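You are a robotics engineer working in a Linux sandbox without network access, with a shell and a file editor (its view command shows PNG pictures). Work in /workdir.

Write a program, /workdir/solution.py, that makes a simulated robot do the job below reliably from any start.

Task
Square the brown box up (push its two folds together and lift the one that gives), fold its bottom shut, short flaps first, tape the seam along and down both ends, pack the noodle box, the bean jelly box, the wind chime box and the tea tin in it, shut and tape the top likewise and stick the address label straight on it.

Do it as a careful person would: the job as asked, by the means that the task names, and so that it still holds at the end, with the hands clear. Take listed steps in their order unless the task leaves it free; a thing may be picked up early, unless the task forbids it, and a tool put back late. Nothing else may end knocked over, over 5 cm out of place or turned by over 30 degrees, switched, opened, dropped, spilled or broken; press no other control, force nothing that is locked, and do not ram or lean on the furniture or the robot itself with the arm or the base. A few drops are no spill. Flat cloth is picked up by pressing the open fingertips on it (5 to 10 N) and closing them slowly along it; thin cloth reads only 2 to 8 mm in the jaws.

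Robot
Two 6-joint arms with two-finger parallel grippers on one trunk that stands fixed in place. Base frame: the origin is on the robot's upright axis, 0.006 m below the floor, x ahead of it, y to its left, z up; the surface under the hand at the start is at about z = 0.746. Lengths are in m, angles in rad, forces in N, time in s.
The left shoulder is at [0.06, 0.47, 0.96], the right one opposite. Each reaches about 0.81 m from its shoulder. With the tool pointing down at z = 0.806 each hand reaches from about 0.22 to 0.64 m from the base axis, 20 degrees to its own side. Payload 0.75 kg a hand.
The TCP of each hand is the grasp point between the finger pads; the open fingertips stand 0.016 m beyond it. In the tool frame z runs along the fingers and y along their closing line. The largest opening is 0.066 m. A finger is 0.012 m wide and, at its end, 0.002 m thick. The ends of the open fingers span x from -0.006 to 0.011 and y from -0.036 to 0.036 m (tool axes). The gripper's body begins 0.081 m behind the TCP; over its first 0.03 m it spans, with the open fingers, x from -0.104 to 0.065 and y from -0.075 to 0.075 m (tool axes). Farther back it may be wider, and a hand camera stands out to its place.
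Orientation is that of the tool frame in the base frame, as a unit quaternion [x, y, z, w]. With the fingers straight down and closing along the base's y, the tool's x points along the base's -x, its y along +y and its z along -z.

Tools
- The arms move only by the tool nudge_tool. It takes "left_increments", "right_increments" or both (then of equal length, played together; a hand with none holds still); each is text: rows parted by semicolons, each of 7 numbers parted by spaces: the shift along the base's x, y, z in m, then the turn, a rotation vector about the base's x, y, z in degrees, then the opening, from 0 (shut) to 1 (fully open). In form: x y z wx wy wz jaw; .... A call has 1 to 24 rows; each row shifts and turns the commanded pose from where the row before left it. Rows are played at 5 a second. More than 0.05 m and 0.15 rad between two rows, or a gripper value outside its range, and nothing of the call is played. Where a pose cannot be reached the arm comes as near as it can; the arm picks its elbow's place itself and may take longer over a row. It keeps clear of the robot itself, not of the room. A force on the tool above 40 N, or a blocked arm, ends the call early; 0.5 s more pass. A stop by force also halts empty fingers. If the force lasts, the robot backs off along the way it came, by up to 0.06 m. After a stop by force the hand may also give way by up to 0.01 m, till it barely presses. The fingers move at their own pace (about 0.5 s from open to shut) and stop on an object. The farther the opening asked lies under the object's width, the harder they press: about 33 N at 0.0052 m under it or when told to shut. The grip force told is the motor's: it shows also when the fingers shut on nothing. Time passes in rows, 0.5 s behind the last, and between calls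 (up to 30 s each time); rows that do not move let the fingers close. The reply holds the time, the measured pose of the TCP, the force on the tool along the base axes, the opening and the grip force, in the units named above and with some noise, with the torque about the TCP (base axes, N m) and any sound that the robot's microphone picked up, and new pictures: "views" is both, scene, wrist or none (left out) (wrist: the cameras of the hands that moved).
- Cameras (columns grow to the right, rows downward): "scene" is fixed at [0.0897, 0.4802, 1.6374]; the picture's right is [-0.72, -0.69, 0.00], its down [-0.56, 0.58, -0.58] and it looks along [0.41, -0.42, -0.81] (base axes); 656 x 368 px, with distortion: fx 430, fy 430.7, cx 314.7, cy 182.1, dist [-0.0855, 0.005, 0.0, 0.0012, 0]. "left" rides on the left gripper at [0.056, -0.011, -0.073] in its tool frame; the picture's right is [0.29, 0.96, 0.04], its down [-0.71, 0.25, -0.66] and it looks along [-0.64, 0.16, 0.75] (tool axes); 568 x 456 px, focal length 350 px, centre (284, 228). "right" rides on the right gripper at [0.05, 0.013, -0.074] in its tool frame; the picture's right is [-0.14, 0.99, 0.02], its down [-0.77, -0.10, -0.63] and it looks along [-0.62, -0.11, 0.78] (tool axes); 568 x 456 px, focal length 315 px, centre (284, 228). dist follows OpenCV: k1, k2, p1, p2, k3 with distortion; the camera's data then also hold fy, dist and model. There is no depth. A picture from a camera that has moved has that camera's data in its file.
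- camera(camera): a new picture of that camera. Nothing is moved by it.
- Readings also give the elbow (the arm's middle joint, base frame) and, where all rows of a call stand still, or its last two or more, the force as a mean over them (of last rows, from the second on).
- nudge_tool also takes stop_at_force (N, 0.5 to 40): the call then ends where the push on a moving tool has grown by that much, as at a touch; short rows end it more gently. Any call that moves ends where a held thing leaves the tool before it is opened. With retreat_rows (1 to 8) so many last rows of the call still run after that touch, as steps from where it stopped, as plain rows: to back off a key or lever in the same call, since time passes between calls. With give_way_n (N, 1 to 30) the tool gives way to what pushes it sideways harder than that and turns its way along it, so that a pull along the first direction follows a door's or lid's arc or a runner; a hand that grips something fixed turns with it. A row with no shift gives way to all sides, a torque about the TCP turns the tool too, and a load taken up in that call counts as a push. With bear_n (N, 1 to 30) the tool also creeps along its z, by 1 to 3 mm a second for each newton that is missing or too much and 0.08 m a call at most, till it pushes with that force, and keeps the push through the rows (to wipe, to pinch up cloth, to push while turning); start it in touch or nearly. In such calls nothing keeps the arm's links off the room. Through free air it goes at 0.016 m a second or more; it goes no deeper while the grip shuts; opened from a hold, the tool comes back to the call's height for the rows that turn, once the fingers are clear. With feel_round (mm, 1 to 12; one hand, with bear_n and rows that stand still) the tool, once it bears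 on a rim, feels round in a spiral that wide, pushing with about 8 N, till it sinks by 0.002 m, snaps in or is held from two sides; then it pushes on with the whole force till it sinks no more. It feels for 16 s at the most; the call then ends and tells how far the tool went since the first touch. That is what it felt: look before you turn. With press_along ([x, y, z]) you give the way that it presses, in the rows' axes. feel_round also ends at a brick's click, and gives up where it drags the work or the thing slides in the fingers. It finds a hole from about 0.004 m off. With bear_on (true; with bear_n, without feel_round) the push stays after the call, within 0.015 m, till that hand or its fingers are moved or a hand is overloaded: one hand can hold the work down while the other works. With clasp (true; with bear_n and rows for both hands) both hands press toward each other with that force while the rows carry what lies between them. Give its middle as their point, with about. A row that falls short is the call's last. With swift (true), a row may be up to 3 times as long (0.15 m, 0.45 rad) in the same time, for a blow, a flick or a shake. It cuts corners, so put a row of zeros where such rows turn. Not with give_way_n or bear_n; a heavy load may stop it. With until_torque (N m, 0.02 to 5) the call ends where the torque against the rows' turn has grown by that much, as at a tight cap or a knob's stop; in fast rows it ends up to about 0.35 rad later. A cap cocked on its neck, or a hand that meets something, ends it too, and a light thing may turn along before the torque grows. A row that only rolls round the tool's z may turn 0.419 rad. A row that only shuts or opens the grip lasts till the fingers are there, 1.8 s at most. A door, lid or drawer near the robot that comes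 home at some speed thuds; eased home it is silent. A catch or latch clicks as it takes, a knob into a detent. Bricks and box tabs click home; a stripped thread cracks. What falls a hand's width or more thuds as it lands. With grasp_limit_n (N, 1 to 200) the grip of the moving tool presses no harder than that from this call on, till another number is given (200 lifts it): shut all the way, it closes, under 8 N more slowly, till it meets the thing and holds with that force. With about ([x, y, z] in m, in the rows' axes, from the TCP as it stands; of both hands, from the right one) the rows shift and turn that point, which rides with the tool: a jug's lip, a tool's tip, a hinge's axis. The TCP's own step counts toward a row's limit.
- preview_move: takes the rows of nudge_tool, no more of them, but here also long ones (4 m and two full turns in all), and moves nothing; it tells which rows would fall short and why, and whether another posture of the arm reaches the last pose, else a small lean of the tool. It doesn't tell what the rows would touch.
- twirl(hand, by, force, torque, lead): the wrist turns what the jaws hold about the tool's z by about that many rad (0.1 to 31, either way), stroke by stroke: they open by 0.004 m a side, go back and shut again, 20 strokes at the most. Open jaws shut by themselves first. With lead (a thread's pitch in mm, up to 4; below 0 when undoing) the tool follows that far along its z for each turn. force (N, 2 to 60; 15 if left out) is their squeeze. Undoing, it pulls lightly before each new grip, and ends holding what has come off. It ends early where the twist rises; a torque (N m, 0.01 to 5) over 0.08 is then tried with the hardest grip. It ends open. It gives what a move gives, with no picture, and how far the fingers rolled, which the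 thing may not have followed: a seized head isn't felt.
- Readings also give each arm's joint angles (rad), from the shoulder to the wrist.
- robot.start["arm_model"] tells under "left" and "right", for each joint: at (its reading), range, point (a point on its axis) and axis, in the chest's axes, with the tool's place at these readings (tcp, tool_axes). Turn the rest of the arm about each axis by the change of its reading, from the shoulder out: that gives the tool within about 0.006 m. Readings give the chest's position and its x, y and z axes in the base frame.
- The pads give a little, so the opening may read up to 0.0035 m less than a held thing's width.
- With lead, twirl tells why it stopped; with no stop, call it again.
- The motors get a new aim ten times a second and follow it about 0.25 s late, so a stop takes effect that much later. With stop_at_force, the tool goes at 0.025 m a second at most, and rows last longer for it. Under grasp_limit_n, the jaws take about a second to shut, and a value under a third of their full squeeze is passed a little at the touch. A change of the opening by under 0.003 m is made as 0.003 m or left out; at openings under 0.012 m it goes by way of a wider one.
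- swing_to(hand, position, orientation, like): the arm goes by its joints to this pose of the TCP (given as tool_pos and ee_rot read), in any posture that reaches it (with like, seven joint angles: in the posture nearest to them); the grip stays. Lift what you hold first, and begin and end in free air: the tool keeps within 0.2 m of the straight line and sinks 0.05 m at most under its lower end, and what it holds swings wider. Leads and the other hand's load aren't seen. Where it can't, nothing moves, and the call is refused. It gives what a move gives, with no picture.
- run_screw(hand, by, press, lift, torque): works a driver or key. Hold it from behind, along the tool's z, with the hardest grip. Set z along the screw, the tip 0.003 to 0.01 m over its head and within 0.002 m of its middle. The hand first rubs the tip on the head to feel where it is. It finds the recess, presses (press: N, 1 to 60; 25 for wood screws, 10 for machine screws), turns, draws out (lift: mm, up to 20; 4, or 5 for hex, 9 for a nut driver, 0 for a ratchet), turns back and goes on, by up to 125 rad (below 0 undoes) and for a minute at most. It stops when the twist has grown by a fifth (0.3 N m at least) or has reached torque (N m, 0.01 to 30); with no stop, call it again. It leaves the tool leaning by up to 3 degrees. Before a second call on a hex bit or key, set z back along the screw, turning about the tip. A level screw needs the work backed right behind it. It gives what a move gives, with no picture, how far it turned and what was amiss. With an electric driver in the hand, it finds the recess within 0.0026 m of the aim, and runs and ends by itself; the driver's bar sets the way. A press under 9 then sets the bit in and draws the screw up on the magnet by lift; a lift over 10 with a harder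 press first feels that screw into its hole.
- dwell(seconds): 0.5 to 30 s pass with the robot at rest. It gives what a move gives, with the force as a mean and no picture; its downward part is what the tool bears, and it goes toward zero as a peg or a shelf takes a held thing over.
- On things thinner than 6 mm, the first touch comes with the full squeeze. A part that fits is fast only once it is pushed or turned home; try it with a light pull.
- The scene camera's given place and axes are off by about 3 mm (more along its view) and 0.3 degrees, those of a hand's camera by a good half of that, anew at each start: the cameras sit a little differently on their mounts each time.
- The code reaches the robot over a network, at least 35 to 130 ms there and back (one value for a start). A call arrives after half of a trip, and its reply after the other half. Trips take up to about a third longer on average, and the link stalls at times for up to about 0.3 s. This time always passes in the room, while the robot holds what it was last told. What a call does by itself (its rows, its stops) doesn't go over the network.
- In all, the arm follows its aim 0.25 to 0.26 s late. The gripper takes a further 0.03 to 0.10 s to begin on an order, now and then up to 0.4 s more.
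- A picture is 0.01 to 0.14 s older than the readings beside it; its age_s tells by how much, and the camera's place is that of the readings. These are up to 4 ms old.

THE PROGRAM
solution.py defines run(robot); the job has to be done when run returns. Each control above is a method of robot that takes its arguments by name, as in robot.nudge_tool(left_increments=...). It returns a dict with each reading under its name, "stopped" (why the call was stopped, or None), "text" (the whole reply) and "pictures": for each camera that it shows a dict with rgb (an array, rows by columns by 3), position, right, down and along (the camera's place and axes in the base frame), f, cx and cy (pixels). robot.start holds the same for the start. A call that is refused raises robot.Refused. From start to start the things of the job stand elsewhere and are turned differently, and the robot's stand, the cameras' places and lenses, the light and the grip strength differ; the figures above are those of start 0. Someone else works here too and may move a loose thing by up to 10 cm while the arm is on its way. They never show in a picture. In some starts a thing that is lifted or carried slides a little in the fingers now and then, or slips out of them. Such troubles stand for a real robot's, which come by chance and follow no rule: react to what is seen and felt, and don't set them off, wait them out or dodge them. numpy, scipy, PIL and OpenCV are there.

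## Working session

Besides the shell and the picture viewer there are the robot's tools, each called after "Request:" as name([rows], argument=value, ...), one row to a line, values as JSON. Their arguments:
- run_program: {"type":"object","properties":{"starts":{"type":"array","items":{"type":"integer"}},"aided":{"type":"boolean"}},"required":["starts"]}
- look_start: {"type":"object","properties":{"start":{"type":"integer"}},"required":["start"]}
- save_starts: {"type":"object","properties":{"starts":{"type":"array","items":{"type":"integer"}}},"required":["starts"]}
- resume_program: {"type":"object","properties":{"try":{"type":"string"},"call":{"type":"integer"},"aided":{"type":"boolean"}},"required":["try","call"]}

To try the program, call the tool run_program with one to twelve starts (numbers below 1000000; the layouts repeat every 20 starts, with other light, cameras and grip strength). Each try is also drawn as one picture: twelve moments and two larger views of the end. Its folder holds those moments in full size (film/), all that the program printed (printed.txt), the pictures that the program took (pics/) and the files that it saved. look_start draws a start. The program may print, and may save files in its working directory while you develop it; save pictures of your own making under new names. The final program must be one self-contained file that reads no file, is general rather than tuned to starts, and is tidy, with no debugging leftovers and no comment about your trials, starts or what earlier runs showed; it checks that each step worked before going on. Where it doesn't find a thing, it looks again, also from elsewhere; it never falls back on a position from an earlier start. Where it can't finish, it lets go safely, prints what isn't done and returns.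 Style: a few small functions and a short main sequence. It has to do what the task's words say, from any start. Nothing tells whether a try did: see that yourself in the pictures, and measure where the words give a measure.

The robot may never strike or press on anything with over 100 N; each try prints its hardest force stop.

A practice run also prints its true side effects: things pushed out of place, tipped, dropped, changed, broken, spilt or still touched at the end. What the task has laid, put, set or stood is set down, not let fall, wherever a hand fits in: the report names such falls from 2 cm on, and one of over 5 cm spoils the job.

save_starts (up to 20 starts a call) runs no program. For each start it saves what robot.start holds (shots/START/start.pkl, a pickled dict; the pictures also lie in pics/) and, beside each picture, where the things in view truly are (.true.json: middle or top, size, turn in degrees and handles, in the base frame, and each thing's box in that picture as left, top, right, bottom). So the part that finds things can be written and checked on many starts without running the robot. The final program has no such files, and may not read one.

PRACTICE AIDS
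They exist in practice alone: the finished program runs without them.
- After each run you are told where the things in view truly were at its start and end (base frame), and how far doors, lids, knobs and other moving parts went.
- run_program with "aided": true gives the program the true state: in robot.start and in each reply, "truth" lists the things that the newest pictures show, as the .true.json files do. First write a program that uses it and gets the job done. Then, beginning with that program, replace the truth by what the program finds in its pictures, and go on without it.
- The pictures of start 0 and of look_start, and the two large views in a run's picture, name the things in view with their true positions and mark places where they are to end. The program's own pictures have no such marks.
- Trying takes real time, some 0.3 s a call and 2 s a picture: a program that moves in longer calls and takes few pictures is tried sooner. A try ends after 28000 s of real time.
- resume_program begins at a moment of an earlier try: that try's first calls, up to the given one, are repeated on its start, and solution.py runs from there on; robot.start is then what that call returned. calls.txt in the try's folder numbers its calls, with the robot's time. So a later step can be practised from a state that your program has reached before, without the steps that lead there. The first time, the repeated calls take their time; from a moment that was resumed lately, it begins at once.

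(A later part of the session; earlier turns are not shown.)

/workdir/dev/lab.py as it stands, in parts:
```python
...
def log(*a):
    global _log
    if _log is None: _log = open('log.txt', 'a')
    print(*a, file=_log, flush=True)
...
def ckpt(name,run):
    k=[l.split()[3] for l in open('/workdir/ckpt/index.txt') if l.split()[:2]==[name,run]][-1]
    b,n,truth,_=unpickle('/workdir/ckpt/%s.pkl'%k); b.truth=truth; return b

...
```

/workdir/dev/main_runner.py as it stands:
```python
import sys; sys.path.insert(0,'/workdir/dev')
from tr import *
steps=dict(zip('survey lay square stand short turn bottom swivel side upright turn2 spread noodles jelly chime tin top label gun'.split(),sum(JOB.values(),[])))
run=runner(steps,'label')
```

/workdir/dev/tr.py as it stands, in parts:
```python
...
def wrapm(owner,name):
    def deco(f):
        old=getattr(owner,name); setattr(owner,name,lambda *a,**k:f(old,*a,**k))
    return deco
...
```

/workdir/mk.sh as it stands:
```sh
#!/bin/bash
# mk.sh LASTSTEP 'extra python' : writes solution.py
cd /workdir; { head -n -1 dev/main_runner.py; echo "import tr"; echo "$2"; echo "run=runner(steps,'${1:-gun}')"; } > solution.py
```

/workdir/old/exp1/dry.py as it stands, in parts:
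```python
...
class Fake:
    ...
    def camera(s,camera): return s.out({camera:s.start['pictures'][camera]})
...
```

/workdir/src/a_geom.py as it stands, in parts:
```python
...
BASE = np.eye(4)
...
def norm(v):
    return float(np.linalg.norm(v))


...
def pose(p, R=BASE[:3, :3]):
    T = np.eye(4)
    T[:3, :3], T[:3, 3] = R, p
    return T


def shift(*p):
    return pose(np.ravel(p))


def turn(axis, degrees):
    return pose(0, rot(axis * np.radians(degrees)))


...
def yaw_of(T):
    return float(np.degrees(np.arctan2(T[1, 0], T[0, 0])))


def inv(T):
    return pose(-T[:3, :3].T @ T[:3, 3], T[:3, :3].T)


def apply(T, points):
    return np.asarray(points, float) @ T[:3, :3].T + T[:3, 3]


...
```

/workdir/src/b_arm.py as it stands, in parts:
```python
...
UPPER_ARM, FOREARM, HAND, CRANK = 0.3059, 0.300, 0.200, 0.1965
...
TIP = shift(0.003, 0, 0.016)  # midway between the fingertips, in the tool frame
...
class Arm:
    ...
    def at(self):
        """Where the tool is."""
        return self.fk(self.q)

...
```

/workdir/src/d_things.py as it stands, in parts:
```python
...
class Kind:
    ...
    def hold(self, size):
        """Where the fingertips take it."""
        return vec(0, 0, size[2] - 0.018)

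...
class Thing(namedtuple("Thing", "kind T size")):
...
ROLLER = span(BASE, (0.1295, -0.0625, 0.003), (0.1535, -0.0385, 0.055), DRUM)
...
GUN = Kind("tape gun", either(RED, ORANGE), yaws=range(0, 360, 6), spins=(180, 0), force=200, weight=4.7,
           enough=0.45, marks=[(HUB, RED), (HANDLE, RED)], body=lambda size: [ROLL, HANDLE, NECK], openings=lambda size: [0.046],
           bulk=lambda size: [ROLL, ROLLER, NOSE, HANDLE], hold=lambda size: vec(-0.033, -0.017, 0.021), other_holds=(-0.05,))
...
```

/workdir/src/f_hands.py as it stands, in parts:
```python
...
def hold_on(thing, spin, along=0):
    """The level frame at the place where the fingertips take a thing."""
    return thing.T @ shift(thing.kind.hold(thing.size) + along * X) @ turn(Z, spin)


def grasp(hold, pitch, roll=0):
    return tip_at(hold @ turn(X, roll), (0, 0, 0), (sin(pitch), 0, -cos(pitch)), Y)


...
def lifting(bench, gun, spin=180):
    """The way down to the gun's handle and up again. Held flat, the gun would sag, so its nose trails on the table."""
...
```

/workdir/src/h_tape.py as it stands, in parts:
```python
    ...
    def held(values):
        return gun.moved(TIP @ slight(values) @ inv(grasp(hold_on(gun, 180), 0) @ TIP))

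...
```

```bash
cd /workdir && cat dev/lab.py; ls ckpt | sed 's/_.*//' | sort -n | uniq -c | awk '{printf "%s:%s ",$2,$1}'
```

```text
"""Development helpers: loads src/*.py into this namespace, logs, truth."""
import glob, pickle, sys, traceback
for _f in sorted(glob.glob('/workdir/src/*.py')):
    exec(compile(open(_f).read(), _f, 'exec'))
np.set_printoptions(precision=3, suppress=True, linewidth=200)
_log = None; DRY = False
def log(*a):
    global _log
    if _log is None: _log = open('log.txt', 'a')
    print(*a, file=_log, flush=True)
STD = ('clock','left_','right_','chest','left joints','right joints')
class Spy:
    """Counts calls and logs anything unusual in replies."""
    def __init__(s, robot, n=0): s._r = robot; s.n = n; s.start = robot.start; s.Refused = robot.Refused; s.truth = {}
    def __getattr__(s, name):
        def call(**kw):
            s.n += 1
            r = getattr(s._r, name)(**kw)
            extra = [l for l in r['text'].split('\n') if not l.startswith(STD+('stops so far',)) and l != 'taken']
            if 'left_torque' in r: print(s.n,r['clock'],*[v for a in('left','right') for k in('_joint angles','_contact_force','_torque') for v in r[a+k]],file=open('readings.txt','a'))
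            if extra: log('  #', s.n, *extra)
            if r['pictures'] and 'truth' in r: s.fresh = {t['name']: t for t in r['truth']}; s.truth.update(s.fresh)
            return r
        return call
def box_state(spy, cams=('scene',)):
    T = {}
    for c in cams: spy.camera(camera=c); T.update(spy.fresh)
    s = ' '.join(''.join(w[0] for w in n.split()[2:]) + '=%.0f' % t['now'] for n, t in sorted(T.items(), key=lambda k: k[0].split()[::-1]) if 'now' in t)
    b = T.get('brown box'); i = T.get('brown box inside')
    return f"[{spy.n}] {s} | " + (f"{b['centre']} {b['yaw']} {b['tilt']}" if b else '') + (f" in {i['top']} {i['yaw']}" if i else '')
def err(arm): return ((arm.at - arm.aim)[:3, 3] * 1000).round(1)
def ortho(v, T, xr, yr, res=0.0004, grid=0.02):
    """Picture resampled on the xy plane of pose T, x to the right and y up, with a grid."""
    xs = np.arange(*xr, res); ys = np.arange(*yr, res)[::-1]
    G = np.stack([*np.meshgrid(xs, ys), np.zeros((len(ys), len(xs)))], -1)
    im = np.nan_to_num(v.sample(v.project(apply(T, G)))).astype(np.uint8)[..., ::-1].copy()
    if grid:
        o = im.copy()
        for g in np.arange(np.ceil(xr[0]/grid), xr[1]/grid) * grid:
            c = int((g - xr[0]) / res); cv2.line(o, (c, 0), (c, len(ys)), (0, 255, 0) if abs(g) > 1e-6 else (0, 0, 255))
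        for g in np.arange(np.ceil(yr[0]/grid), yr[1]/grid) * grid:
            r = int((ys[0] - g) / res); cv2.line(o, (0, r), (len(xs), r), (0, 255, 0) if abs(g) > 1e-6 else (0, 0, 255))
        im = cv2.addWeighted(im, 0.7, o, 0.3, 0)
        for g in np.arange(np.ceil(xr[0]/grid), xr[1]/grid) * grid: cv2.putText(im, '%d' % round(g*1000), (int((g - xr[0]) / res) + 1, 10), 0, 0.35, (0, 0, 255))
        for g in np.arange(np.ceil(yr[0]/grid), yr[1]/grid) * grid: cv2.putText(im, '%d' % round(g*1000), (1, int((ys[0] - g) / res) - 1), 0, 0.35, (0, 0, 255))
    return im
import os
KINDS={k.name:k for k in (NOODLES,JELLY,CHIME,TIN,GUN,LABEL)}
class _P(pickle.Pickler):
    def persistent_id(s,o): return o.name if isinstance(o,Kind) else 'robot' if isinstance(o,Spy) else None
def unpickle(f,spy=None):
    u=pickle.Unpickler(open(f,'rb')); u.persistent_load=lambda n:KINDS.get(n,spy); return u.load()
def dump(o,f): _P(open(f,'wb')).dump(o)
def save(b, name):
    """Checkpoint: resume with resume_program(try, call=n)."""
    spy = b.robot; r = b.call('dwell',seconds=0.5)
    print(name, os.path.basename(os.getcwd()), spy.n, key(r), file=open('/workdir/ckpt/index.txt', 'a'))
    dump((b, spy.n, spy.truth, name), '/workdir/ckpt/%s.pkl' % key(r))
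    log('CKPT', name, os.path.basename(os.getcwd()), spy.n, 't=%.0f'%r['clock'])
def key(r): return '%.1f_%.4f_%.4f_%.4f' % (r['clock'], sum(r['left_tool_pos']), sum(r['right_tool_pos']), sum(r['left_joint angles'])+sum(r['right_joint angles']))
def load(robot):
    k = vec(*map(float, key(robot.start).split('_')))
    f = min(glob.glob('/workdir/ckpt/*.pkl'), key=lambda f: norm((vec(*map(float, os.path.basename(f)[:-4].split('_'))) - k) * (0.0001, 1, 1, .3)))
    spy=Spy(robot); b, spy.n, spy.truth, name = unpickle(f,spy)
    if norm(k-vec(*map(float, os.path.basename(f)[:-4].split('_'))))>.01: log('loaded', f, key(robot.start))
    for a in b.arms: a.read(robot.start)
    return b, name
def guard(f):
    def run(robot):
        try: f(robot)
        except Exception as e: log('FAIL',repr(e)[:200],'>'.join(f'{x.name}:{x.lineno}' for x in traceback.extract_tb(e.__traceback__) if '/src/' in x.filename or not isinstance(e,Trouble)))
    return run
def thing(spy,name):
    t=spy.truth.get(name,{}); return {k:t[k] for k in ('centre','yaw','tilt','handles','size') if k in t}
ROLLER0=vec(.1415,-.0505,.029)
def true_gun_in_hand(spy,R):
    """tool pose in the gun frame"""
    spy.camera(camera='right'); t=spy.truth['red tape gun']; c,h=apply(inv(R.at),[t['centre'],t['handles'][0]])
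    x=unit((c-h)*(1,0,1)); T=pose((c[0],0.017,c[2]),np.column_stack([x,Y,np.cross(x,Y)]))@shift(0,0,-.029)
    return inv(T)
def true_flat(spy,name,cam='scene'):
    spy.camera(camera=cam); t=spy.truth[name]; return level(*t['centre'][:2],t['foot_top_z'][0],t['yaw'])
def true_box(spy,cams=('scene',)):
    """frame: x left->right wall, y front->back, z toward the bottom flaps; returns T, a"""
    T={}
    for c in dict.fromkeys(cams+('left','right')):
        if c in cams or sum('brown box' in n for n in T)<5: spy.camera(camera=c); T.update(spy.fresh)
    if sum('brown box' in n for n in T)<3: return BASE,np.nan
    walls={k:T['brown box %s wall'%k] for k in ('left','right','back') if 'brown box %s wall'%k in T}
    a=np.mean([180-w['now'] if k=='back' else w['now'] for k,w in walls.items()]) if walls else 90
    s=vec(cos(a),sin(a),0); n=vec(sin(a),-cos(a),0)
    mid={'front':-.08*s-.002*Y,'back':.08*s+.002*Y,'left':-.115*X-.002*n,'right':.115*X+.002*n}
    P=[(mid['front'],T['brown box']['centre'])] if 'brown box' in T else []
    P+=[(mid[k],w['centre']) for k,w in walls.items()]
    for k in mid:
        for e,sg in (('bottom',1),('top',-1)):
            f=T.get(f'brown box {k} {e} flap')
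            if f: P.append((mid[k]+sg*Z*(.0505 if k in('front','back') else .0465),f['pivot']))
    A,Bm=np.array(P).transpose(1,0,2); Rm=Rotation.align_vectors(Bm-Bm.mean(0),A-A.mean(0))[0].as_matrix()
    return pose(Bm.mean(0)-Rm@A.mean(0),Rm),a
def ptxt(T): return f"{T[:3,3].round(3)} yaw {yaw_of(T):.1f} up {T[2,:3].round(2)}"
def ckpt(name,run):
    k=[l.split()[3] for l in open('/workdir/ckpt/index.txt') if l.split()[:2]==[name,run]][-1]
    b,n,truth,_=unpickle('/workdir/ckpt/%s.pkl'%k); b.truth=truth; return b

Bench.doubted=BASE
index.txt:1 92.8:1 93.9:1 94.0:2 94.4:1 94.8:2 95.7:1 97.7:1 97.8:1 98.0:1 98.2:2 98.5:1 98.6:1 99.2:2 99.3:2 99.7:1 100.3:3 100.4:1 100.5:1 100.6:1 100.7:1 100.9:1 101.0:1 101.3:1 101.5:1 101.7:1 101.8:4 101.9:5 102.0:1 102.1:1 102.2:1 102.4:1 102.8:1 102.9:1 103.0:1 103.3:1 103.5:1 103.6:3 104.0:2 104.2:1 104.4:1 104.9:2 105.5:1 105.9:1 106.6:1 106.7:1 107.2:1 107.3:2 108.7:1 109.2:1 109.4:1 109.8:1 110.0:3 110.2:1 110.3:1 110.7:1 111.1:2 111.2:1 111.3:1 111.5:1 111.6:3 111.7:1 111.8:1 112.3:1 112.8:2 113.7:1 113.8:2 113.9:2 114.3:1 114.5:1 114.6:1 114.9:2 115.0:1 115.1:1 115.2:1 115.3:1 115.4:2 115.5:2 115.6:1 115.8:2 116.1:1 117.0:1 117.2:1 117.9:2 118.0:1 118.8:1 119.0:1 119.9:1 120.2:1 120.3:1 121.0:1 121.3:1 121.7:1 121.9:1 122.0:2 122.1:1 122.5:2 122.7:1 122.8:1 124.0:1 124.8:1 125.0:1 125.5:1 125.6:1 126.8:1 128.0:1 128.7:2 128.9:1 130.0:1 133.9:1 140.5:2 147.4:1 148.8:1 151.9:1 153.6:1 154.0:1 154.5:1 162.2:1 162.3:1 163.9:1 164.3:1 168.3:1 168.4:1 170.5:1 170.8:1 172.3:1 172.4:1 173.7:1 175.8:1 175.9:1 177.1:1 179.2:1 180.3:1 181.9:1 182.5:1 185.5:1 187.5:1 187.8:1 189.6:1 197.1:1 200.2:1 201.2:1 203.5:1 203.6:1 203.9:1 204.2:1 208.2:1 212.4:1 212.7:1 213.7:1 213.8:1 214.6:1 214.7:1 219.5:1 220.8:1 222.3:1 226.4:1 226.7:1 233.7:1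 234.8:1 236.8:1 238.4:1 242.0:1 246.9:1 248.1:1 248.4:1 248.7:1 252.3:1 252.7:1 254.1:1 254.2:1 254.4:1 255.2:1 255.6:1 257.1:1 258.0:1 258.4:1 258.6:1 260.4:1 261.1:1 262.2:1 263.0:1 263.5:1 264.2:1 265.3:1 267.5:1 268.1:1 268.2:1 269.8:1 270.2:1 271.3:1 273.8:1 275.2:1 277.5:1 279.2:2 280.5:1 281.4:1 281.8:1 285.6:1 286.5:2 287.2:1 288.6:1 290.2:1 290.3:1 292.0:1 292.3:2 292.7:1 293.1:1 293.9:1 296.9:1 297.4:1 297.9:1 298.6:1 298.7:2 301.5:1 302.0:1 303.1:1 304.9:1 307.7:1 308.5:1 310.6:1 311.0:1 311.9:1 312.2:1 312.3:1 312.4:1 312.8:1 313.2:1 313.4:1 313.9:1 314.2:2 314.5:2 315.1:1 315.6:1 316.8:1 316.9:1 317.1:1 318.1:1 319.5:1 319.7:1 319.9:1 320.4:1 321.2:2 321.5:1 321.8:1 321.9:1 322.1:1 322.2:1 322.8:1 322.9:1 323.2:1 323.6:1 324.2:1 324.9:1 326.1:1 327.3:1 330.8:1 331.0:1 331.2:1 331.6:1 337.4:2 338.5:2 340.9:1 342.0:1 343.6:1 344.6:1 345.9:1 346.4:1 346.7:1 346.8:1 347.2:1 347.6:1 348.9:1 349.0:1 349.3:1 349.4:1 349.7:1 349.9:1 352.1:1 352.3:1 353.1:1 353.5:1 353.8:1 354.0:1 354.2:1 354.5:1 356.1:1 356.8:2 357.4:1 357.7:1 358.2:1 358.9:1 359.5:1 360.3:1 360.8:1 361.1:1 361.7:1 362.3:1 362.9:1 363.1:1 363.6:1 364.5:1 364.7:1 364.8:1 365.3:1 365.9:1 366.0:1 367.6:2 367.8:1 368.6:1 369.5:1 369.8:2 370.3:1 370.4:1 371.0:1 371.7:1 372.8:1 373.9:1 375.2:1 376.0:1 376.5:1 376.9:2 377.1:1 377.3:1 378.2:1 378.6:1 379.8:1 382.9:1 383.4:1 383.6:1 384.2:1 385.1:1 385.2:1 385.6:1 386.5:1 386.8:1 386.9:1 387.2:1 387.7:1 388.5:1 388.8:1 389.1:1 389.5:1 391.1:1 391.7:1 392.1:1 392.9:1 393.4:2 394.3:1 394.9:1 395.5:2 396.4:1 396.9:1 397.5:1 398.1:1 398.5:1 398.9:1 399.2:2 399.4:1 399.6:2 400.0:1 400.2:1 400.7:1 401.5:1 401.6:1 402.6:1 403.1:1 403.9:1 404.4:1 404.6:1 405.3:1 405.5:1 406.2:1 406.9:1 407.0:1 407.6:1 408.1:1 409.1:1 409.2:1 409.4:1 409.6:1 409.9:1 410.5:1 410.6:2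 411.0:1 411.5:1 411.9:1 412.1:1 412.4:1 412.6:1 412.9:1 414.7:1 414.8:1 417.4:1 417.6:2 418.4:1 419.1:1 419.4:1 420.3:1 421.0:1 422.0:1 422.8:1 423.0:1 423.1:1 424.1:1 424.4:1 425.5:1 426.3:1 427.0:1 427.2:1 427.6:1 428.0:1 428.4:1 428.6:1 429.5:1 429.9:1 431.1:1 433.4:1 433.5:1 433.7:1 435.1:1 435.3:1 435.6:1 436.9:1 437.0:1 438.5:1 438.6:1 438.8:1 439.0:1 439.1:1 439.3:1 439.4:1 440.2:1 440.5:1 440.9:1 441.1:1 443.9:1 444.3:1 444.8:1 445.8:1 446.0:1 446.7:1 447.8:1 448.4:1 448.8:1 449.3:1 449.4:1 450.1:1 450.3:1 450.6:1 451.6:1 452.6:2 453.1:1 453.2:1 453.4:1 454.9:1 455.0:1 457.0:1 457.3:1 457.5:1 458.9:1 459.0:1 459.3:1 459.6:1 460.4:1 461.2:1 461.9:1 462.1:1 462.3:1 462.6:1 462.8:1 462.9:1 463.2:1 463.7:1 463.8:1 464.6:1 466.2:1 467.8:1 468.4:1 469.9:1 470.4:2 470.5:1 470.6:1 471.2:1 471.4:1 472.5:1 473.1:1 475.3:1 475.4:1 475.6:1 476.2:1 476.9:1 477.9:1 479.7:1 480.2:1 484.4:1 484.7:1 485.0:1 485.2:1 485.6:1 486.3:1 486.5:2 487.0:1 487.4:1 489.2:1 489.4:1 490.3:1 490.9:1 492.0:1 492.9:1 494.1:1 494.6:1 495.9:1 498.3:1 498.9:1 499.2:1 499.5:1 500.6:1 501.0:1 501.4:1 502.7:1 505.6:1 507.1:1 507.6:1 509.0:1 510.6:1 512.0:1 512.7:1 512.9:1 513.1:1 513.8:1 514.2:1 514.4:1 514.6:1 516.1:1 518.8:1 521.4:1 524.7:1 530.5:1 530.9:1 533.1:1 534.3:1 534.6:1 535.4:1 535.7:1 537.3:1 538.1:1 544.9:1 545.3:1 547.5:1 548.5:1 549.0:1 552.3:1 554.4:1 556.6:1 557.5:1 557.7:1 561.1:1 561.2:1 561.6:1 561.8:1 565.3:1 570.1:1 570.2:1 574.7:1 580.1:1 582.2:1 582.6:1 582.7:1 583.1:1 583.9:1 585.0:1 585.1:1 585.2:1 588.6:1 590.3:1 591.4:1 592.1:1 593.3:1 593.6:1 594.0:1 596.0:1 597.6:1 597.7:1 598.4:1 603.6:1 603.8:1 605.6:1 606.2:1 606.6:1 607.2:1 607.4:1 608.3:1 611.7:1 612.3:1 613.0:1 614.8:1 615.2:1 615.7:1 616.0:1 616.4:1 616.9:2 617.7:1 618.2:1 618.9:1 619.6:1 619.9:1 621.0:1 621.9:1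 622.4:1 622.8:1 623.7:1 626.4:1 626.6:1 626.7:1 627.6:1 628.4:1 629.0:1 629.6:1 633.5:1 633.6:1 636.0:1 639.2:1 640.3:1 642.1:1 643.1:1 643.3:1 644.9:1 645.0:1 645.5:1 647.0:1 647.9:1 648.3:1 648.7:1 649.0:1 650.1:1 651.0:1 651.5:1 651.9:1 654.4:2 654.9:1 655.0:1 657.2:1 658.2:1 658.6:1 661.0:1 662.7:1 664.0:1 664.8:1 665.0:1 665.9:1 667.9:1 669.6:1 670.9:1 673.2:1 674.5:1 675.2:1 676.7:1 678.0:1 678.2:1 678.3:2 679.2:1 679.7:1 680.9:1 681.2:1 681.6:1 682.3:1 683.2:1 684.1:1 684.3:1 685.1:1 685.2:1 685.4:1 685.9:1 686.0:1 686.8:1 687.3:1 688.1:1 689.9:1 690.3:1 690.4:1 690.8:1 690.9:1 691.5:1 691.7:2 691.9:1 692.4:1 693.6:1 693.9:2 694.2:1 694.9:1 695.7:1 699.0:1 699.9:1 700.4:1 701.2:1 701.3:1 702.1:1 705.4:1 706.0:1 706.8:1 707.2:1 711.3:1 712.0:1 712.1:1 712.4:1 713.5:1 714.2:1 714.6:1 715.3:1 715.5:1 715.6:1 717.2:1 717.3:1 718.7:1 719.5:1 720.1:1 720.9:1 722.1:1 722.8:1 723.1:2 723.8:1 725.0:1 726.4:1 726.8:1 727.0:1 727.1:1 727.5:1 728.2:1 728.4:1 729.1:1 729.4:2 729.6:1 730.7:1 730.8:1 730.9:1 731.2:1 731.4:2 731.8:1 732.1:1 732.9:1 733.9:1 734.2:1 734.8:1 735.8:1 739.8:1 740.7:1 742.3:1 742.5:1 743.0:1 743.2:1 745.9:1 747.1:1 747.8:1 748.8:1 749.3:1 749.6:1 751.1:2 751.9:1 752.0:1 752.7:1 752.8:1 753.6:2 753.9:1 754.1:1 754.9:1 755.6:1 756.3:1 758.5:1 758.6:1 758.7:1 758.8:1 759.2:1 759.4:1 760.6:1 761.2:1 761.6:2 762.7:2 763.3:1 765.3:1 766.7:1 767.0:1 767.7:1 768.7:1 768.8:1 768.9:1 769.0:1 769.6:1 770.0:1 773.5:1 774.0:1 774.4:2 775.3:1 777.0:1 777.3:1 777.9:1 780.7:1 781.8:1 782.7:1 783.8:1 784.2:1 784.7:1 785.7:1 786.8:1 788.4:1 789.2:2 789.4:1 789.8:1 790.4:1 790.9:1 791.2:1 791.3:1 793.4:1 793.6:1 793.9:1 794.2:1 794.6:1 794.9:1 795.6:1 796.0:1 796.5:1 796.9:1 797.4:1 797.5:1 797.8:1 798.1:1 798.9:1 799.7:1 800.1:1 800.2:1 800.6:1 802.7:1 803.1:1 803.8:1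 805.0:1 805.3:1 807.4:2 809.1:1 809.9:1 810.7:1 811.6:1 812.3:1 813.4:1 813.9:1 814.5:1 817.2:1 818.4:1 819.2:1 821.0:1 823.5:1 823.8:1 824.1:1 824.6:1 825.3:1 825.9:1 826.2:2 826.4:1 826.9:1 828.6:1 828.9:1 829.2:1 829.4:1 830.8:1 830.9:1 832.1:1 834.7:1 836.0:2 836.3:1 838.5:1 838.6:1 839.7:1 841.4:1 841.7:1 843.1:1 843.4:2 845.5:1 846.6:1 847.5:1 849.1:1 849.2:1 849.7:1 849.8:1 850.3:1 850.5:1 852.2:1 852.6:1 852.8:1 855.5:2 856.2:1 857.2:1 857.9:1 858.0:1 858.9:1 859.6:1 860.1:1 861.1:1 861.3:1 862.1:1 863.1:1 863.7:1 865.0:1 865.2:1 866.3:1 867.7:1 869.9:1 871.0:1 871.5:1 872.7:1 873.1:1 873.7:1 875.9:1 877.7:1 879.7:1 879.9:1 880.6:1 881.8:1 882.3:1 882.4:1 883.0:1 883.8:1 886.1:1 886.4:1 887.2:1 887.7:1 889.9:1 890.0:1 890.5:1 891.9:1 892.3:1 894.0:1 894.5:1 895.0:1 895.4:1 895.7:1 896.5:1 900.8:1 900.9:1 901.9:1 902.4:1 903.0:1 903.1:1 904.8:1 907.4:1 909.6:1 910.0:1 911.1:1 912.2:1 912.4:1 913.4:1 913.5:1 913.6:2 914.6:1 914.7:1 915.0:1 915.1:1 915.8:1 916.6:1 916.7:1 917.9:1 920.5:1 920.6:1 921.5:1 924.1:1 925.1:1 925.2:1 925.5:1 925.6:1 925.7:1 927.5:1 929.6:1 930.5:1 932.4:1 933.0:1 934.2:1 935.6:1 936.1:2 937.5:1 937.7:1 938.1:1 941.4:1 942.7:1 946.2:1 948.0:1 948.6:1 949.2:1 949.8:1 950.1:1 950.3:1 954.8:1 954.9:1 960.3:1 960.5:1 960.7:1 961.2:1 961.7:1 963.4:1 963.5:1 963.8:1 965.2:1 967.5:1 968.4:1 968.5:1 969.5:1 969.7:1 970.6:3 970.8:1 972.0:1 972.2:1 972.5:1 973.7:1 975.1:1 975.7:1 978.0:1 979.1:1 979.7:1 980.3:1 981.6:1 984.1:1 985.0:1 985.1:1 985.9:1 992.3:1 992.4:1 993.1:1 993.9:1 995.9:1 996.8:1 997.1:1 997.8:1 998.4:1 999.9:1 1001.3:1 1002.9:1 1004.0:1 1005.0:1 1007.5:1 1007.6:1 1007.8:2 1009.5:1 1011.2:2 1011.9:1 1012.1:1 1012.5:1 1014.2:1 1016.9:1 1018.0:1 1018.1:1 1019.1:1 1019.6:1 1019.7:1 1019.9:1 1021.0:1 1022.7:1 1023.4:1 1024.2:1 1024.3:1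 1024.4:1 1026.6:1 1028.4:1 1031.1:1 1031.2:1 1031.3:1 1032.4:1 1033.0:1 1033.1:1 1035.7:1 1037.5:1 1038.9:1 1039.6:1 1041.1:1 1041.2:1 1044.3:1 1046.0:1 1047.1:1 1049.1:2 1050.8:1 1052.2:1 1052.4:1 1052.7:1 1053.9:1 1054.5:1 1054.7:2 1059.6:1 1061.0:1 1063.8:1 1064.6:1 1066.2:1 1066.5:1 1069.9:1 1070.8:1 1071.0:1 1071.4:1 1072.3:1 1073.8:1 1074.3:1 1074.9:1 1076.0:1 1077.2:1 1077.5:1 1079.7:1 1081.3:1 1083.1:1 1084.0:1 1084.1:1 1086.0:1 1087.6:1 1087.7:1 1088.4:1 1089.7:1 1090.6:1 1092.3:1 1094.4:1 1096.0:1 1096.6:1 1097.0:1 1097.2:1 1097.5:1 1099.4:1 1102.0:1 1102.6:1 1102.7:1 1102.8:1 1105.1:1 1107.5:1 1110.0:2 1112.7:1 1113.6:1 1114.6:1 1115.9:1 1121.5:1 1122.7:1 1123.6:1 1127.1:1 1129.2:1 1131.0:1 1132.5:1 1133.3:2 1136.2:1 1136.5:1 1137.8:1 1141.6:1 1144.6:1 1148.9:1 1149.2:1 1152.6:1 1153.3:1 1153.5:1 1153.7:1 1156.8:1 1159.7:1 1162.0:1 1162.7:1 1162.9:1 1163.0:1 1164.5:1 1164.6:1 1169.8:1 1173.3:1 1178.6:1 1178.8:1 1184.9:1 1187.9:1 1188.3:1 1188.9:1 1190.5:1 1191.4:1 1191.9:1 1194.6:1 1198.4:1 1201.6:1 1202.8:1 1211.5:1 1212.3:1 1213.5:1 1214.3:1 1215.2:1 1215.7:1 1217.0:1 1219.0:1 1219.2:1 1221.2:1 1223.3:1 1223.9:1 1225.4:1 1225.8:1 1226.3:1 1227.9:1 1233.6:1 1234.2:1 1238.3:1 1240.6:1 1243.5:1 1244.0:1 1244.8:1 1247.2:2 1248.2:1 1249.3:1 1250.3:1 1253.7:2 1254.5:1 1257.7:1 1266.4:1 1269.3:1 1270.9:1 1271.0:1 1272.4:1 1273.9:1 1276.8:1 1278.2:1 1279.5:1 1280.3:1 1281.4:1 1281.5:1 1281.9:1 1282.5:1 1283.7:1 1288.5:1 1288.6:1 1289.4:1 1293.1:1 1294.1:1 1296.1:1 1306.0:1 1309.6:1 1311.6:1 1313.4:1 1314.1:1 1316.5:1 1317.2:1 1318.3:1 1318.5:1 1319.7:1 1320.0:1 1323.4:1 1323.7:1 1324.4:1 1324.5:1 1324.7:1 1325.5:1 1326.2:1 1329.6:1 1333.1:1 1333.6:1 1334.2:2 1335.3:1 1341.2:1 1342.3:2 1343.4:1 1344.0:2 1344.9:2 1345.0:1 1345.9:1 1347.7:1 1348.2:1 1348.7:1 1349.1:1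 1350.0:1 1352.8:1 1355.1:1 1361.0:1 1364.3:1 1365.3:1 1368.3:1 1371.7:1 1372.7:1 1380.7:1 1380.8:1 1381.0:1 1381.8:2 1383.0:1 1383.2:1 1387.5:1 1394.8:1 1395.6:1 1402.5:1 1404.8:1 1406.0:1 1407.5:1 1407.7:1 1409.2:1 1409.8:1 1410.5:1 1411.6:1 1411.7:1 1414.0:1 1414.6:1 1418.2:1 1422.6:1 1434.8:1 1434.9:1 1437.6:1 1438.6:1 1439.2:1 1439.5:1 1440.3:1 1440.7:1 1442.5:1 1443.4:1 1449.8:1 1450.1:1 1450.2:1 1457.4:1 1458.4:1 1461.7:1 1463.6:1 1467.1:1 1474.7:1 1477.6:1 1477.9:1 1482.2:1 1484.0:1 1489.3:1 1489.7:1 1490.5:1 1490.8:1 1494.1:1 1496.2:1 1499.6:1 1500.7:1 1502.8:1 1522.9:1 1528.8:1 1529.8:1 1531.6:1 1534.4:1 1541.5:1 1549.5:1 1578.0:1 1582.6:1 1583.0:1 1597.7:1 1611.4:1 1617.1:1 1619.7:1 1635.5:1 1648.7:1 1665.6:1 1833.6:1 
```

```bash
cd /workdir && cat > dev/nose.py <<'EOF'
import sys; sys.path.insert(0,'/workdir/dev')
from lab import *
idx=[l.split() for l in open('/workdir/ckpt/index.txt')]
seen={}
for name,r,n,k in idx:
    if name=='bottom' and int(r[:3])>=140: seen[int(r.split('start')[1])%20]=r
for s in sorted(seen):
    b=ckpt('bottom',seen[s]); g=b.things[GUN]; way=lifting(b,g); held=inv(way[1])@g.T; E=inv(b.table); sh=b.right.shoulder
    top=way[-1]; nose=lambda T:(E@T@held@ROLLER.T)[:3,3]; h=hold_on(g,0)[:3,3]-sh
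    print(f"{seen[s]:14s} edge {b.table[0,3]:.3f} {yaw_of(b.table):3.0f} r {norm(h[:2]):.2f} yaw-bearing {yaw_of(g.T)-np.degrees(np.arctan2(h[1],h[0])):4.0f} tip0 {(E@way[1]@TIP)[0,3]:.3f} nose0 {nose(way[1])[0]:.3f} | top: tip {(E@top@TIP)[[0,2],3]} nose {nose(top)[[0,2]]} sag20 {nose(top@TIP@turn(Y,-20)@inv(TIP))[[0,2]]} pitch {-np.degrees(np.arcsin((top@held)[2,0])):.0f} d {norm(apply(top,-HAND*Z)-sh):.2f}")
EOF
python3 dev/nose.py
```

```text
170_start60    edge 0.260  -2 r 0.39 yaw-bearing  -22 tip0 0.192 nose0 0.362 | top: tip [0.076 0.183] nose [0.204 0.078] sag20 [0.156 0.044] pitch 43 d 0.47
170_start61    edge 0.315   5 r 0.43 yaw-bearing   55 tip0 0.136 nose0 0.270 | top: tip [-0.005  0.165] nose [0.094 0.076] sag20 [0.046 0.039] pitch 25 d 0.46
183_start82    edge 0.262  -7 r 0.42 yaw-bearing  -20 tip0 0.269 nose0 0.435 | top: tip [0.127 0.185] nose [0.249 0.078] sag20 [0.2   0.043] pitch 44 d 0.46
170_start63    edge 0.319  -5 r 0.50 yaw-bearing   25 tip0 0.270 nose0 0.431 | top: tip [0.064 0.199] nose [0.175 0.076] sag20 [0.127 0.041] pitch 42 d 0.46
180_start64    edge 0.287  -5 r 0.41 yaw-bearing   24 tip0 0.209 nose0 0.364 | top: tip [0.088 0.199] nose [0.194 0.076] sag20 [0.147 0.041] pitch 43 d 0.46
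180_start65    edge 0.236  -3 r 0.44 yaw-bearing   46 tip0 0.285 nose0 0.417 | top: tip [0.135 0.178] nose [0.226 0.076] sag20 [0.178 0.04 ] pitch 31 d 0.46
170_start66    edge 0.220  -2 r 0.43 yaw-bearing   27 tip0 0.285 nose0 0.458 | top: tip [0.144 0.198] nose [0.266 0.076] sag20 [0.217 0.041] pitch 42 d 0.46
180_start67    edge 0.224  -2 r 0.35 yaw-bearing  -19 tip0 0.195 nose0 0.360 | top: tip [0.129 0.186] nose [0.25  0.077] sag20 [0.201 0.042] pitch 45 d 0.46
183_start68    edge 0.312  -1 r 0.50 yaw-bearing   17 tip0 0.257 nose0 0.431 | top: tip [0.042 0.202] nose [0.163 0.076] sag20 [0.114 0.042] pitch 45 d 0.46
180_start69    edge 0.303   5 r 0.52 yaw-bearing   35 tip0 0.236 nose0 0.396 | top: tip [0.002 0.191] nose [0.115 0.076] sag20 [0.066 0.041] pitch 37 d 0.46
183_start70    edge 0.299  -5 r 0.37 yaw-bearing   10 tip0 0.159 nose0 0.333 | top: tip [0.078 0.203] nose [0.2   0.076] sag20 [0.152 0.042] pitch 47 d 0.46
183_start71    edge 0.251   5 r 0.52 yaw-bearing   19 tip0 0.288 nose0 0.461 | top: tip [0.054 0.202] nose [0.175 0.076] sag20 [0.125 0.041] pitch 45 d 0.46
166_start32    edge 0.267  -6 r 0.45 yaw-bearing   35 tip0 0.288 nose0 0.441 | top: tip [0.126 0.191] nose [0.232 0.076] sag20 [0.184 0.041] pitch 37 d 0.46
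183_start73    edge 0.260   1 r 0.42 yaw-bearing  -29 tip0 0.204 nose0 0.357 | top: tip [0.065 0.177] nose [0.181 0.081] sag20 [0.132 0.046] pitch 40 d 0.46
183_start74    edge 0.363   4 r 0.52 yaw-bearing   36 tip0 0.172 nose0 0.317 | top: tip [-0.064  0.19 ] nose [0.033 0.076] sag20 [-0.014  0.041] pitch 37 d 0.47
166_start35    edge 0.220   1 r 0.39 yaw-bearing   20 tip0 0.208 nose0 0.372 | top: tip [0.109 0.201] nose [0.223 0.076] sag20 [0.175 0.042] pitch 44 d 0.46
163_start36    edge 0.328   1 r 0.51 yaw-bearing  -32 tip0 0.225 nose0 0.379 | top: tip [-0.002  0.173] nose [0.115 0.082] sag20 [0.067 0.047] pitch 39 d 0.46
166_start37    edge 0.271  -5 r 0.46 yaw-bearing   25 tip0 0.290 nose0 0.460 | top: tip [0.115 0.198] nose [0.234 0.075] sag20 [0.185 0.04 ] pitch 42 d 0.46
169_start58    edge 0.304  -1 r 0.45 yaw-bearing   18 tip0 0.213 nose0 0.384 | top: tip [0.049 0.202] nose [0.168 0.076] sag20 [0.119 0.042] pitch 45 d 0.46
169_start39    edge 0.235   5 r 0.41 yaw-bearing   19 tip0 0.188 nose0 0.361 | top: tip [0.069 0.202] nose [0.19  0.076] sag20 [0.14  0.042] pitch 45 d 0.46
```

```bash
cd /workdir && cat >> dev/tr.py <<'EOF'
def trace_gun():
    """Log the gun's true seat in the hand all through lifting and putting down."""
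    def show(m,tag):
        R=m.right
        if not (R.held and R.held.kind is GUN) or R.width<.005: return
        m.robot.camera(camera='right'); t=m.robot.fresh.get('red tape gun')
        if not t: return log('   ',tag,'unseen')
        H=R.at@inv(grasp(hold_on(Thing(GUN,BASE,GUN.size),180),0)); v=np.subtract(t['centre'],t['handles'][0])@H[:3,:3]
        dr=np.degrees(np.arctan2(-v[2],v[0])); tw=np.degrees(np.arcsin(v[1]/norm(v)))-9.5; G=pose(t['centre'],H[:3,:3])@turn(Y,dr)@turn(Z,tw)@shift(0,0,-.029)
        P=apply(inv(m.table)@G,ROLLER.T[:3,3]); sl=apply(inv(G),(R.at@TIP)[:3,3])-GUN.hold(0)
        log(f"    {tag} #{m.robot.n} tool {np.degrees(np.arccos(-R.at[2,2])):.0f} sag {dr:.0f} tw {tw:.0f} grip {(sl[[0,2]]*1e3).round().astype(int)} nose {(P[[0,2]]*1e3).round().astype(int)} F {R.force:.0f} sq {R.squeeze:.0f}")
    def inside(): return {'put_gun','take_gun'}&{x.name for x in traceback.extract_stack()[-7:]}
    @wrapm(Motion,'play')
    def _(old,m,paths,**k):
        names=[x.name for x in traceback.extract_stack()]
        R=m.right
        if k or list(paths)!=[R] or not R.held or 'transfer' in names or not({'put_gun','take_gun'}&set(names)): return old(m,paths,**k)
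        P=paths[R]
        for c in np.array_split(np.arange(len(P)),(len(P)+7)//8 if 'reach' not in names else 1):
            old(m,{R:[P[i] for i in c]}); show(m,('put ' if 'put_gun' in names else 'take ')+('T' if 'travel' in names else 'g'))
EOF
./mk.sh bottom 'tr.trace_gun()'
```

```text
(no output)
```

Request:
run_program(starts=[314,19,334,321], aided=true)

```text
start 314: the program ran to its end; ended at 976 s after 590 calls; force stops 0; side effects: gift gun on the floor; picture: runs/189_start314/film.png
truly, at the start (base frame, m): brown box middle [0.49, 0.052, 0.737], turned -87.0 degrees; noodle box middle [0.544, 0.285, 0.751], turned 17.0 degrees; brown box inside top [0.445, 0.049, 0.818], turned -87.0 degrees; bean jelly box middle [0.428, 0.285, 0.75], turned -62.0 degrees; wind chime box middle [0.629, 0.416, 0.761], turned 140.0 degrees; tea tin middle [0.455, -0.286, 0.768], turned -91.0 degrees; address label middle [0.674, 0.254, 0.81], turned -100.0 degrees; brown box back bottom flap middle [0.408, -0.113, 0.746], turned to 0.0 degrees (shut 90.0, open 0.0); brown box right bottom flap middle [0.413, -0.148, 0.739], turned to -0.0 degrees (shut 90.0, open 0.0); brown box front bottom flap middle [0.399, 0.047, 0.737], turned to 0.0 degrees (shut 90.0, open 0.0); brown box left bottom flap middle [0.4, 0.082, 0.743], turned to 0.0 degrees (shut 90.0, open 0.0); brown box back wall middle [0.499, -0.108, 0.746], turned to 178.0 degrees (shut 90.0, open 0.0); brown box right wall middle [0.501, -0.143, 0.739], turned to 2.0 degrees (shut 90.0, open 0.0); brown box left wall middle [0.488, 0.087, 0.743], turned to 2.0 degrees (shut 90.0, open 0.0); brown box back top flap middle [0.59, -0.103, 0.746], turned to 0.0 degrees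 (shut 90.0, open 0.0); magazine bundle middle [0.555, 0.552, 0.751], turned -82.0 degrees
truly, at the end (base frame, m): brown box middle [0.41, -0.087, 0.866], turned -33.0 degrees; noodle box middle [0.544, 0.285, 0.751], turned 17.0 degrees; brown box inside top [0.455, -0.019, 0.911], turned -33.0 degrees; bean jelly box middle [0.428, 0.285, 0.75], turned -62.0 degrees; wind chime box middle [0.423, 0.4, 0.761], turned 28.0 degrees; tea tin middle [0.458, -0.479, 0.768], turned -93.0 degrees; address label middle [0.674, 0.254, 0.81], turned -100.0 degrees; magazine bundle middle [0.555, 0.552, 0.751], turned -82.0 degrees
truly, parts that move: brown box back bottom flap turns from 90 (shut) to 0 (open) degrees: 0 at the start, 0 to 90.3 on the way, 90.3 at the end; brown box right bottom flap turns from 90 (shut) to 0 (open) degrees: -0 at the start, -0 to 140.4 on the way, 90 at the end; brown box front bottom flap turns from 90 (shut) to 0 (open) degrees: 0 at the start, -1.7 to 90.3 on the way, 90.3 at the end; brown box left bottom flap turns from 90 (shut) to 0 (open) degrees: 0 at the start, 0 to 150.6 on the way, 91 at the end; brown box back wall turns from 90 (shut) to 0 (open) degrees: 178 at the start, 45 to 178 on the way, 87.7 at the end; brown box right wall turns from 90 (shut) to 0 (open) degrees: 2 at the start, 2 to 135 on the way, 92.3 at the end; brown box left wall turns from 90 (shut) to 0 (open) degrees: 2 at the start, 2 to 135 on the way, 92.3 at the end; brown box back top flap turns from 90 (shut) to 0 (open) degrees: 0 at the start, -0.2 to 0.8 on the way, 0.3 at the end

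start 19: the program ran to its end; ended at 604 s after 331 calls; force stops 0; side effects: none; picture: runs/189_start19/film.png
truly, at the start (base frame, m): brown box middle [0.409, 0.058, 0.737], turned -84.0 degrees; noodle box middle [0.474, 0.418, 0.751], turned 100.0 degrees; brown box inside top [0.365, 0.054, 0.819], turned -84.0 degrees; bean jelly box middle [0.222, 0.46, 0.75], turned -173.0 degrees; wind chime box middle [0.298, 0.264, 0.762], turned -18.0 degrees; tea tin middle [0.319, -0.286, 0.77], turned -88.0 degrees; address label middle [0.536, 0.302, 0.81], turned -84.0 degrees; brown box back bottom flap middle [0.334, -0.11, 0.746], turned to 0.0 degrees (shut 90.0, open 0.0); brown box front bottom flap middle [0.318, 0.049, 0.737], turned to 0.0 degrees (shut 90.0, open 0.0); brown box back wall middle [0.425, -0.101, 0.746], turned to 178.0 degrees (shut 90.0, open 0.0); brown box left bottom flap middle [0.319, 0.085, 0.744], turned to 0.0 degrees (shut 90.0, open 0.0); brown box left wall middle [0.406, 0.093, 0.744], turned to 2.0 degrees (shut 90.0, open 0.0); brown box back top flap middle [0.516, -0.092, 0.746], turned to 0.0 degrees (shut 90.0, open 0.0); brown box front top flap middle [0.5, 0.067, 0.737], turned to 0.0 degrees (shut 90.0, open 0.0); brown box left top flap middle [0.493, 0.102, 0.744], turned to 0.0 degrees (shut 90.0, open 0.0); label feeder middle [0.562, 0.304, 0.773], turned -84.0 degrees
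truly, at the end (base frame, m): brown box middle [0.392, -0.105, 0.867], turned -31.0 degrees; noodle box middle [0.474, 0.418, 0.751], turned 100.0 degrees; brown box inside top [0.434, -0.035, 0.911], turned -31.0 degrees; bean jelly box middle [0.222, 0.46, 0.75], turned -173.0 degrees; wind chime box middle [0.298, 0.264, 0.762], turned -18.0 degrees; address label middle [0.536, 0.302, 0.81], turned -84.0 degrees; brown box right bottom flap middle [0.496, -0.074, 0.913], turned to 90.0 degrees (shut 90.0, open 0.0); brown box left bottom flap middle [0.367, 0.007, 0.913], turned to 90.0 degrees (shut 90.0, open 0.0); brown box right wall middle [0.532, -0.093, 0.867], turned to 92.3 degrees (shut 90.0, open 0.0); brown box left wall middle [0.331, 0.027, 0.867], turned to 92.3 degrees (shut 90.0, open 0.0); brown box front bottom flap middle [0.413, -0.07, 0.917], turned to 90.2 degrees (shut 90.0, open 0.0); red tape gun middle [0.489, -0.363, 0.764], turned 29.0 degrees; brown box back bottom flap middle [0.45, 0.004, 0.917], turned to 90.3 degrees (shut 90.0, open 0.0); brown box right top flap middle [0.532, -0.093, 0.779], turned to 0.2 degrees (shut 90.0, open 0.0); brown box back wall middle [0.471, 0.039, 0.867], turned to 87.7 degrees (shut 90.0, open 0.0); brown box front top flap middle [0.392, -0.105, 0.775], turned to -0.1 degrees (shut 90.0, open 0.0)
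truly, parts that move: brown box back bottom flap turns from 90 (shut) to 0 (open) degrees: 0 at the start, 0 to 90.3 on the way, 90.3 at the end; brown box front bottom flap turns from 90 (shut) to 0 (open) degrees: 0 at the start, 0 to 90.3 on the way, 90.2 at the end; brown box back wall turns from 90 (shut) to 0 (open) degrees: 178 at the start, 45 to 178 on the way, 87.7 at the end; brown box left bottom flap turns from 90 (shut) to 0 (open) degrees: 0 at the start, 0 to 148.4 on the way, 90 at the end; brown box left wall turns from 90 (shut) to 0 (open) degrees: 2 at the start, 2 to 135 on the way, 92.3 at the end; brown box back top flap turns from 90 (shut) to 0 (open) degrees: 0 at the start, 0 to 0.7 on the way, 0.6 at the end; brown box front top flap turns from 90 (shut) to 0 (open) degrees: 0 at the start, -0.1 to 1.5 on the way, -0.1 at the end; brown box left top flap turns from 90 (shut) to 0 (open) degrees: 0 at the start, 0 to 0 on the way, -0 at the end

start 334: the program ran to its end; ended at 993 s after 595 calls; force stops 0; side effects: gift gun on the floor; picture: runs/189_start334/film.png
truly, at the start (base frame, m): brown box middle [0.49, 0.052, 0.737], turned -87.0 degrees; noodle box middle [0.544, 0.284, 0.751], turned 17.0 degrees; brown box inside top [0.445, 0.049, 0.818], turned -87.0 degrees; bean jelly box middle [0.428, 0.285, 0.75], turned -62.0 degrees; wind chime box middle [0.629, 0.416, 0.761], turned 140.0 degrees; tea tin middle [0.455, -0.286, 0.768], turned -91.0 degrees; address label middle [0.674, 0.254, 0.81], turned -100.0 degrees; brown box back bottom flap middle [0.408, -0.113, 0.746], turned to 0.0 degrees (shut 90.0, open 0.0); brown box front bottom flap middle [0.399, 0.047, 0.737], turned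 to 0.0 degrees (shut 90.0, open 0.0); brown box right bottom flap middle [0.413, -0.148, 0.739], turned to -0.0 degrees (shut 90.0, open 0.0); brown box left bottom flap middle [0.4, 0.082, 0.743], turned to 0.0 degrees (shut 90.0, open 0.0); brown box back wall middle [0.499, -0.108, 0.746], turned to 178.0 degrees (shut 90.0, open 0.0); brown box right wall middle [0.501, -0.143, 0.739], turned to 2.0 degrees (shut 90.0, open 0.0); brown box left wall middle [0.488, 0.087, 0.743], turned to 2.0 degrees (shut 90.0, open 0.0); brown box back top flap middle [0.59, -0.103, 0.746], turned to 0.0 degrees (shut 90.0, open 0.0); brown box front top flap middle [0.581, 0.057, 0.737], turned to 0.0 degrees (shut 90.0, open 0.0)
truly, at the end (base frame, m): brown box middle [0.414, -0.092, 0.866], turned -30.0 degrees; noodle box middle [0.544, 0.284, 0.751], turned 17.0 degrees; brown box inside top [0.455, -0.021, 0.911], turned -30.0 degrees; bean jelly box middle [0.428, 0.285, 0.75], turned -62.0 degrees; wind chime box middle [0.426, 0.4, 0.761], turned 37.0 degrees; tea tin middle [0.459, -0.476, 0.768], turned -90.0 degrees; address label middle [0.674, 0.254, 0.81], turned -100.0 degrees; magazine bundle middle [0.555, 0.552, 0.751], turned -82.0 degrees
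truly, parts that move: brown box back bottom flap turns from 90 (shut) to 0 (open) degrees: 0 at the start, 0 to 90.3 on the way, 90.3 at the end; brown box front bottom flap turns from 90 (shut) to 0 (open) degrees: 0 at the start, -1.7 to 90.3 on the way, 90.3 at the end; brown box right bottom flap turns from 90 (shut) to 0 (open) degrees: -0 at the start, -0 to 148 on the way, 90 at the end; brown box left bottom flap turns from 90 (shut) to 0 (open) degrees: 0 at the start, 0 to 147.9 on the way, 90 at the end; brown box back wall turns from 90 (shut) to 0 (open) degrees: 178 at the start, 45 to 178 on the way, 87.8 at the end; brown box right wall turns from 90 (shut) to 0 (open) degrees: 2 at the start, 2 to 135 on the way, 92.2 at the end; brown box left wall turns from 90 (shut) to 0 (open) degrees: 2 at the start, 2 to 135 on the way, 92.2 at the end; brown box back top flap turns from 90 (shut) to 0 (open) degrees: 0 at the start, -1 to 1 on the way, 0.4 at the end

start 321: the program ran to its end; ended at 807 s after 452 calls; force stops 0; side effects: none; picture: runs/189_start321/film.png
truly, at the start (base frame, m): brown box middle [0.499, 0.057, 0.747], turned -86.0 degrees; noodle box middle [0.493, 0.346, 0.76], turned 167.0 degrees; brown box inside top [0.454, 0.054, 0.828], turned -86.0 degrees; bean jelly box middle [0.432, 0.219, 0.759], turned -113.0 degrees; wind chime box middle [0.355, 0.475, 0.771], turned -110.0 degrees; tea tin middle [0.43, -0.266, 0.778], turned -92.0 degrees; address label middle [0.63, 0.298, 0.82], turned -86.0 degrees; brown box back bottom flap middle [0.42, -0.109, 0.756], turned to 0.0 degrees (shut 90.0, open 0.0); brown box front bottom flap middle [0.407, 0.05, 0.747], turned to 0.0 degrees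 (shut 90.0, open 0.0); brown box left bottom flap middle [0.409, 0.086, 0.753], turned to 0.0 degrees (shut 90.0, open 0.0); brown box back wall middle [0.511, -0.102, 0.756], turned to 178.0 degrees (shut 90.0, open 0.0); brown box left wall middle [0.496, 0.092, 0.753], turned to 2.0 degrees (shut 90.0, open 0.0); brown box right wall middle [0.514, -0.137, 0.749], turned to 2.0 degrees (shut 90.0, open 0.0); brown box back top flap middle [0.602, -0.095, 0.756], turned to 0.0 degrees (shut 90.0, open 0.0); brown box front top flap middle [0.59, 0.064, 0.747], turned to 0.0 degrees (shut 90.0, open 0.0); brown box left top flap middle [0.583, 0.099, 0.753], turned to 0.0 degrees (shut 90.0, open 0.0)
truly, at the end (base frame, m): brown box middle [0.41, -0.112, 0.876], turned -32.0 degrees; noodle box middle [0.493, 0.346, 0.76], turned 167.0 degrees; brown box inside top [0.453, -0.043, 0.921], turned -32.0 degrees; bean jelly box middle [0.367, 0.254, 0.759], turned -176.0 degrees; wind chime box middle [0.355, 0.475, 0.771], turned -110.0 degrees; tea tin middle [0.427, -0.507, 0.778], turned -9.0 degrees; address label middle [0.63, 0.298, 0.82], turned -86.0 degrees; brown box left bottom flap middle [0.387, 0.001, 0.923], turned to 90.0 degrees (shut 90.0, open 0.0); brown box left wall middle [0.351, 0.021, 0.876], turned to 92.2 degrees (shut 90.0, open 0.0); brown box right bottom flap middle [0.515, -0.082, 0.923], turned to 90.0 degrees (shut 90.0, open 0.0); brown box right wall middle [0.55, -0.102, 0.876], turned to 92.2 degrees (shut 90.0, open 0.0); brown box front bottom flap middle [0.432, -0.077, 0.927], turned to 90.2 degrees (shut 90.0, open 0.0); red tape gun middle [0.6, -0.385, 0.774], turned 19.0 degrees; brown box back bottom flap middle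 [0.47, -0.004, 0.927], turned to 90.3 degrees (shut 90.0, open 0.0); brown box right top flap middle [0.55, -0.102, 0.789], turned to 0.0 degrees (shut 90.0, open 0.0); brown box left top flap middle [0.351, 0.021, 0.789], turned to 0.0 degrees (shut 90.0, open 0.0)
truly, parts that move: brown box back bottom flap turns from 90 (shut) to 0 (open) degrees: 0 at the start, 0 to 90.3 on the way, 90.3 at the end; brown box front bottom flap turns from 90 (shut) to 0 (open) degrees: 0 at the start, -0.5 to 90.3 on the way, 90.2 at the end; brown box left bottom flap turns from 90 (shut) to 0 (open) degrees: 0 at the start, 0 to 147.3 on the way, 90 at the end; brown box back wall turns from 90 (shut) to 0 (open) degrees: 178 at the start, 45 to 178 on the way, 87.8 at the end; brown box left wall turns from 90 (shut) to 0 (open) degrees: 2 at the start, 2 to 135 on the way, 92.2 at the end; brown box right wall turns from 90 (shut) to 0 (open) degrees: 2 at the start, 2 to 135 on the way, 92.2 at the end; brown box back top flap turns from 90 (shut) to 0 (open) degrees: 0 at the start, -0.6 to 0.7 on the way, 0 at the end; brown box front top flap turns from 90 (shut) to 0 (open) degrees: 0 at the start, -0.1 to 2 on the way, 0.4 at the end
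```

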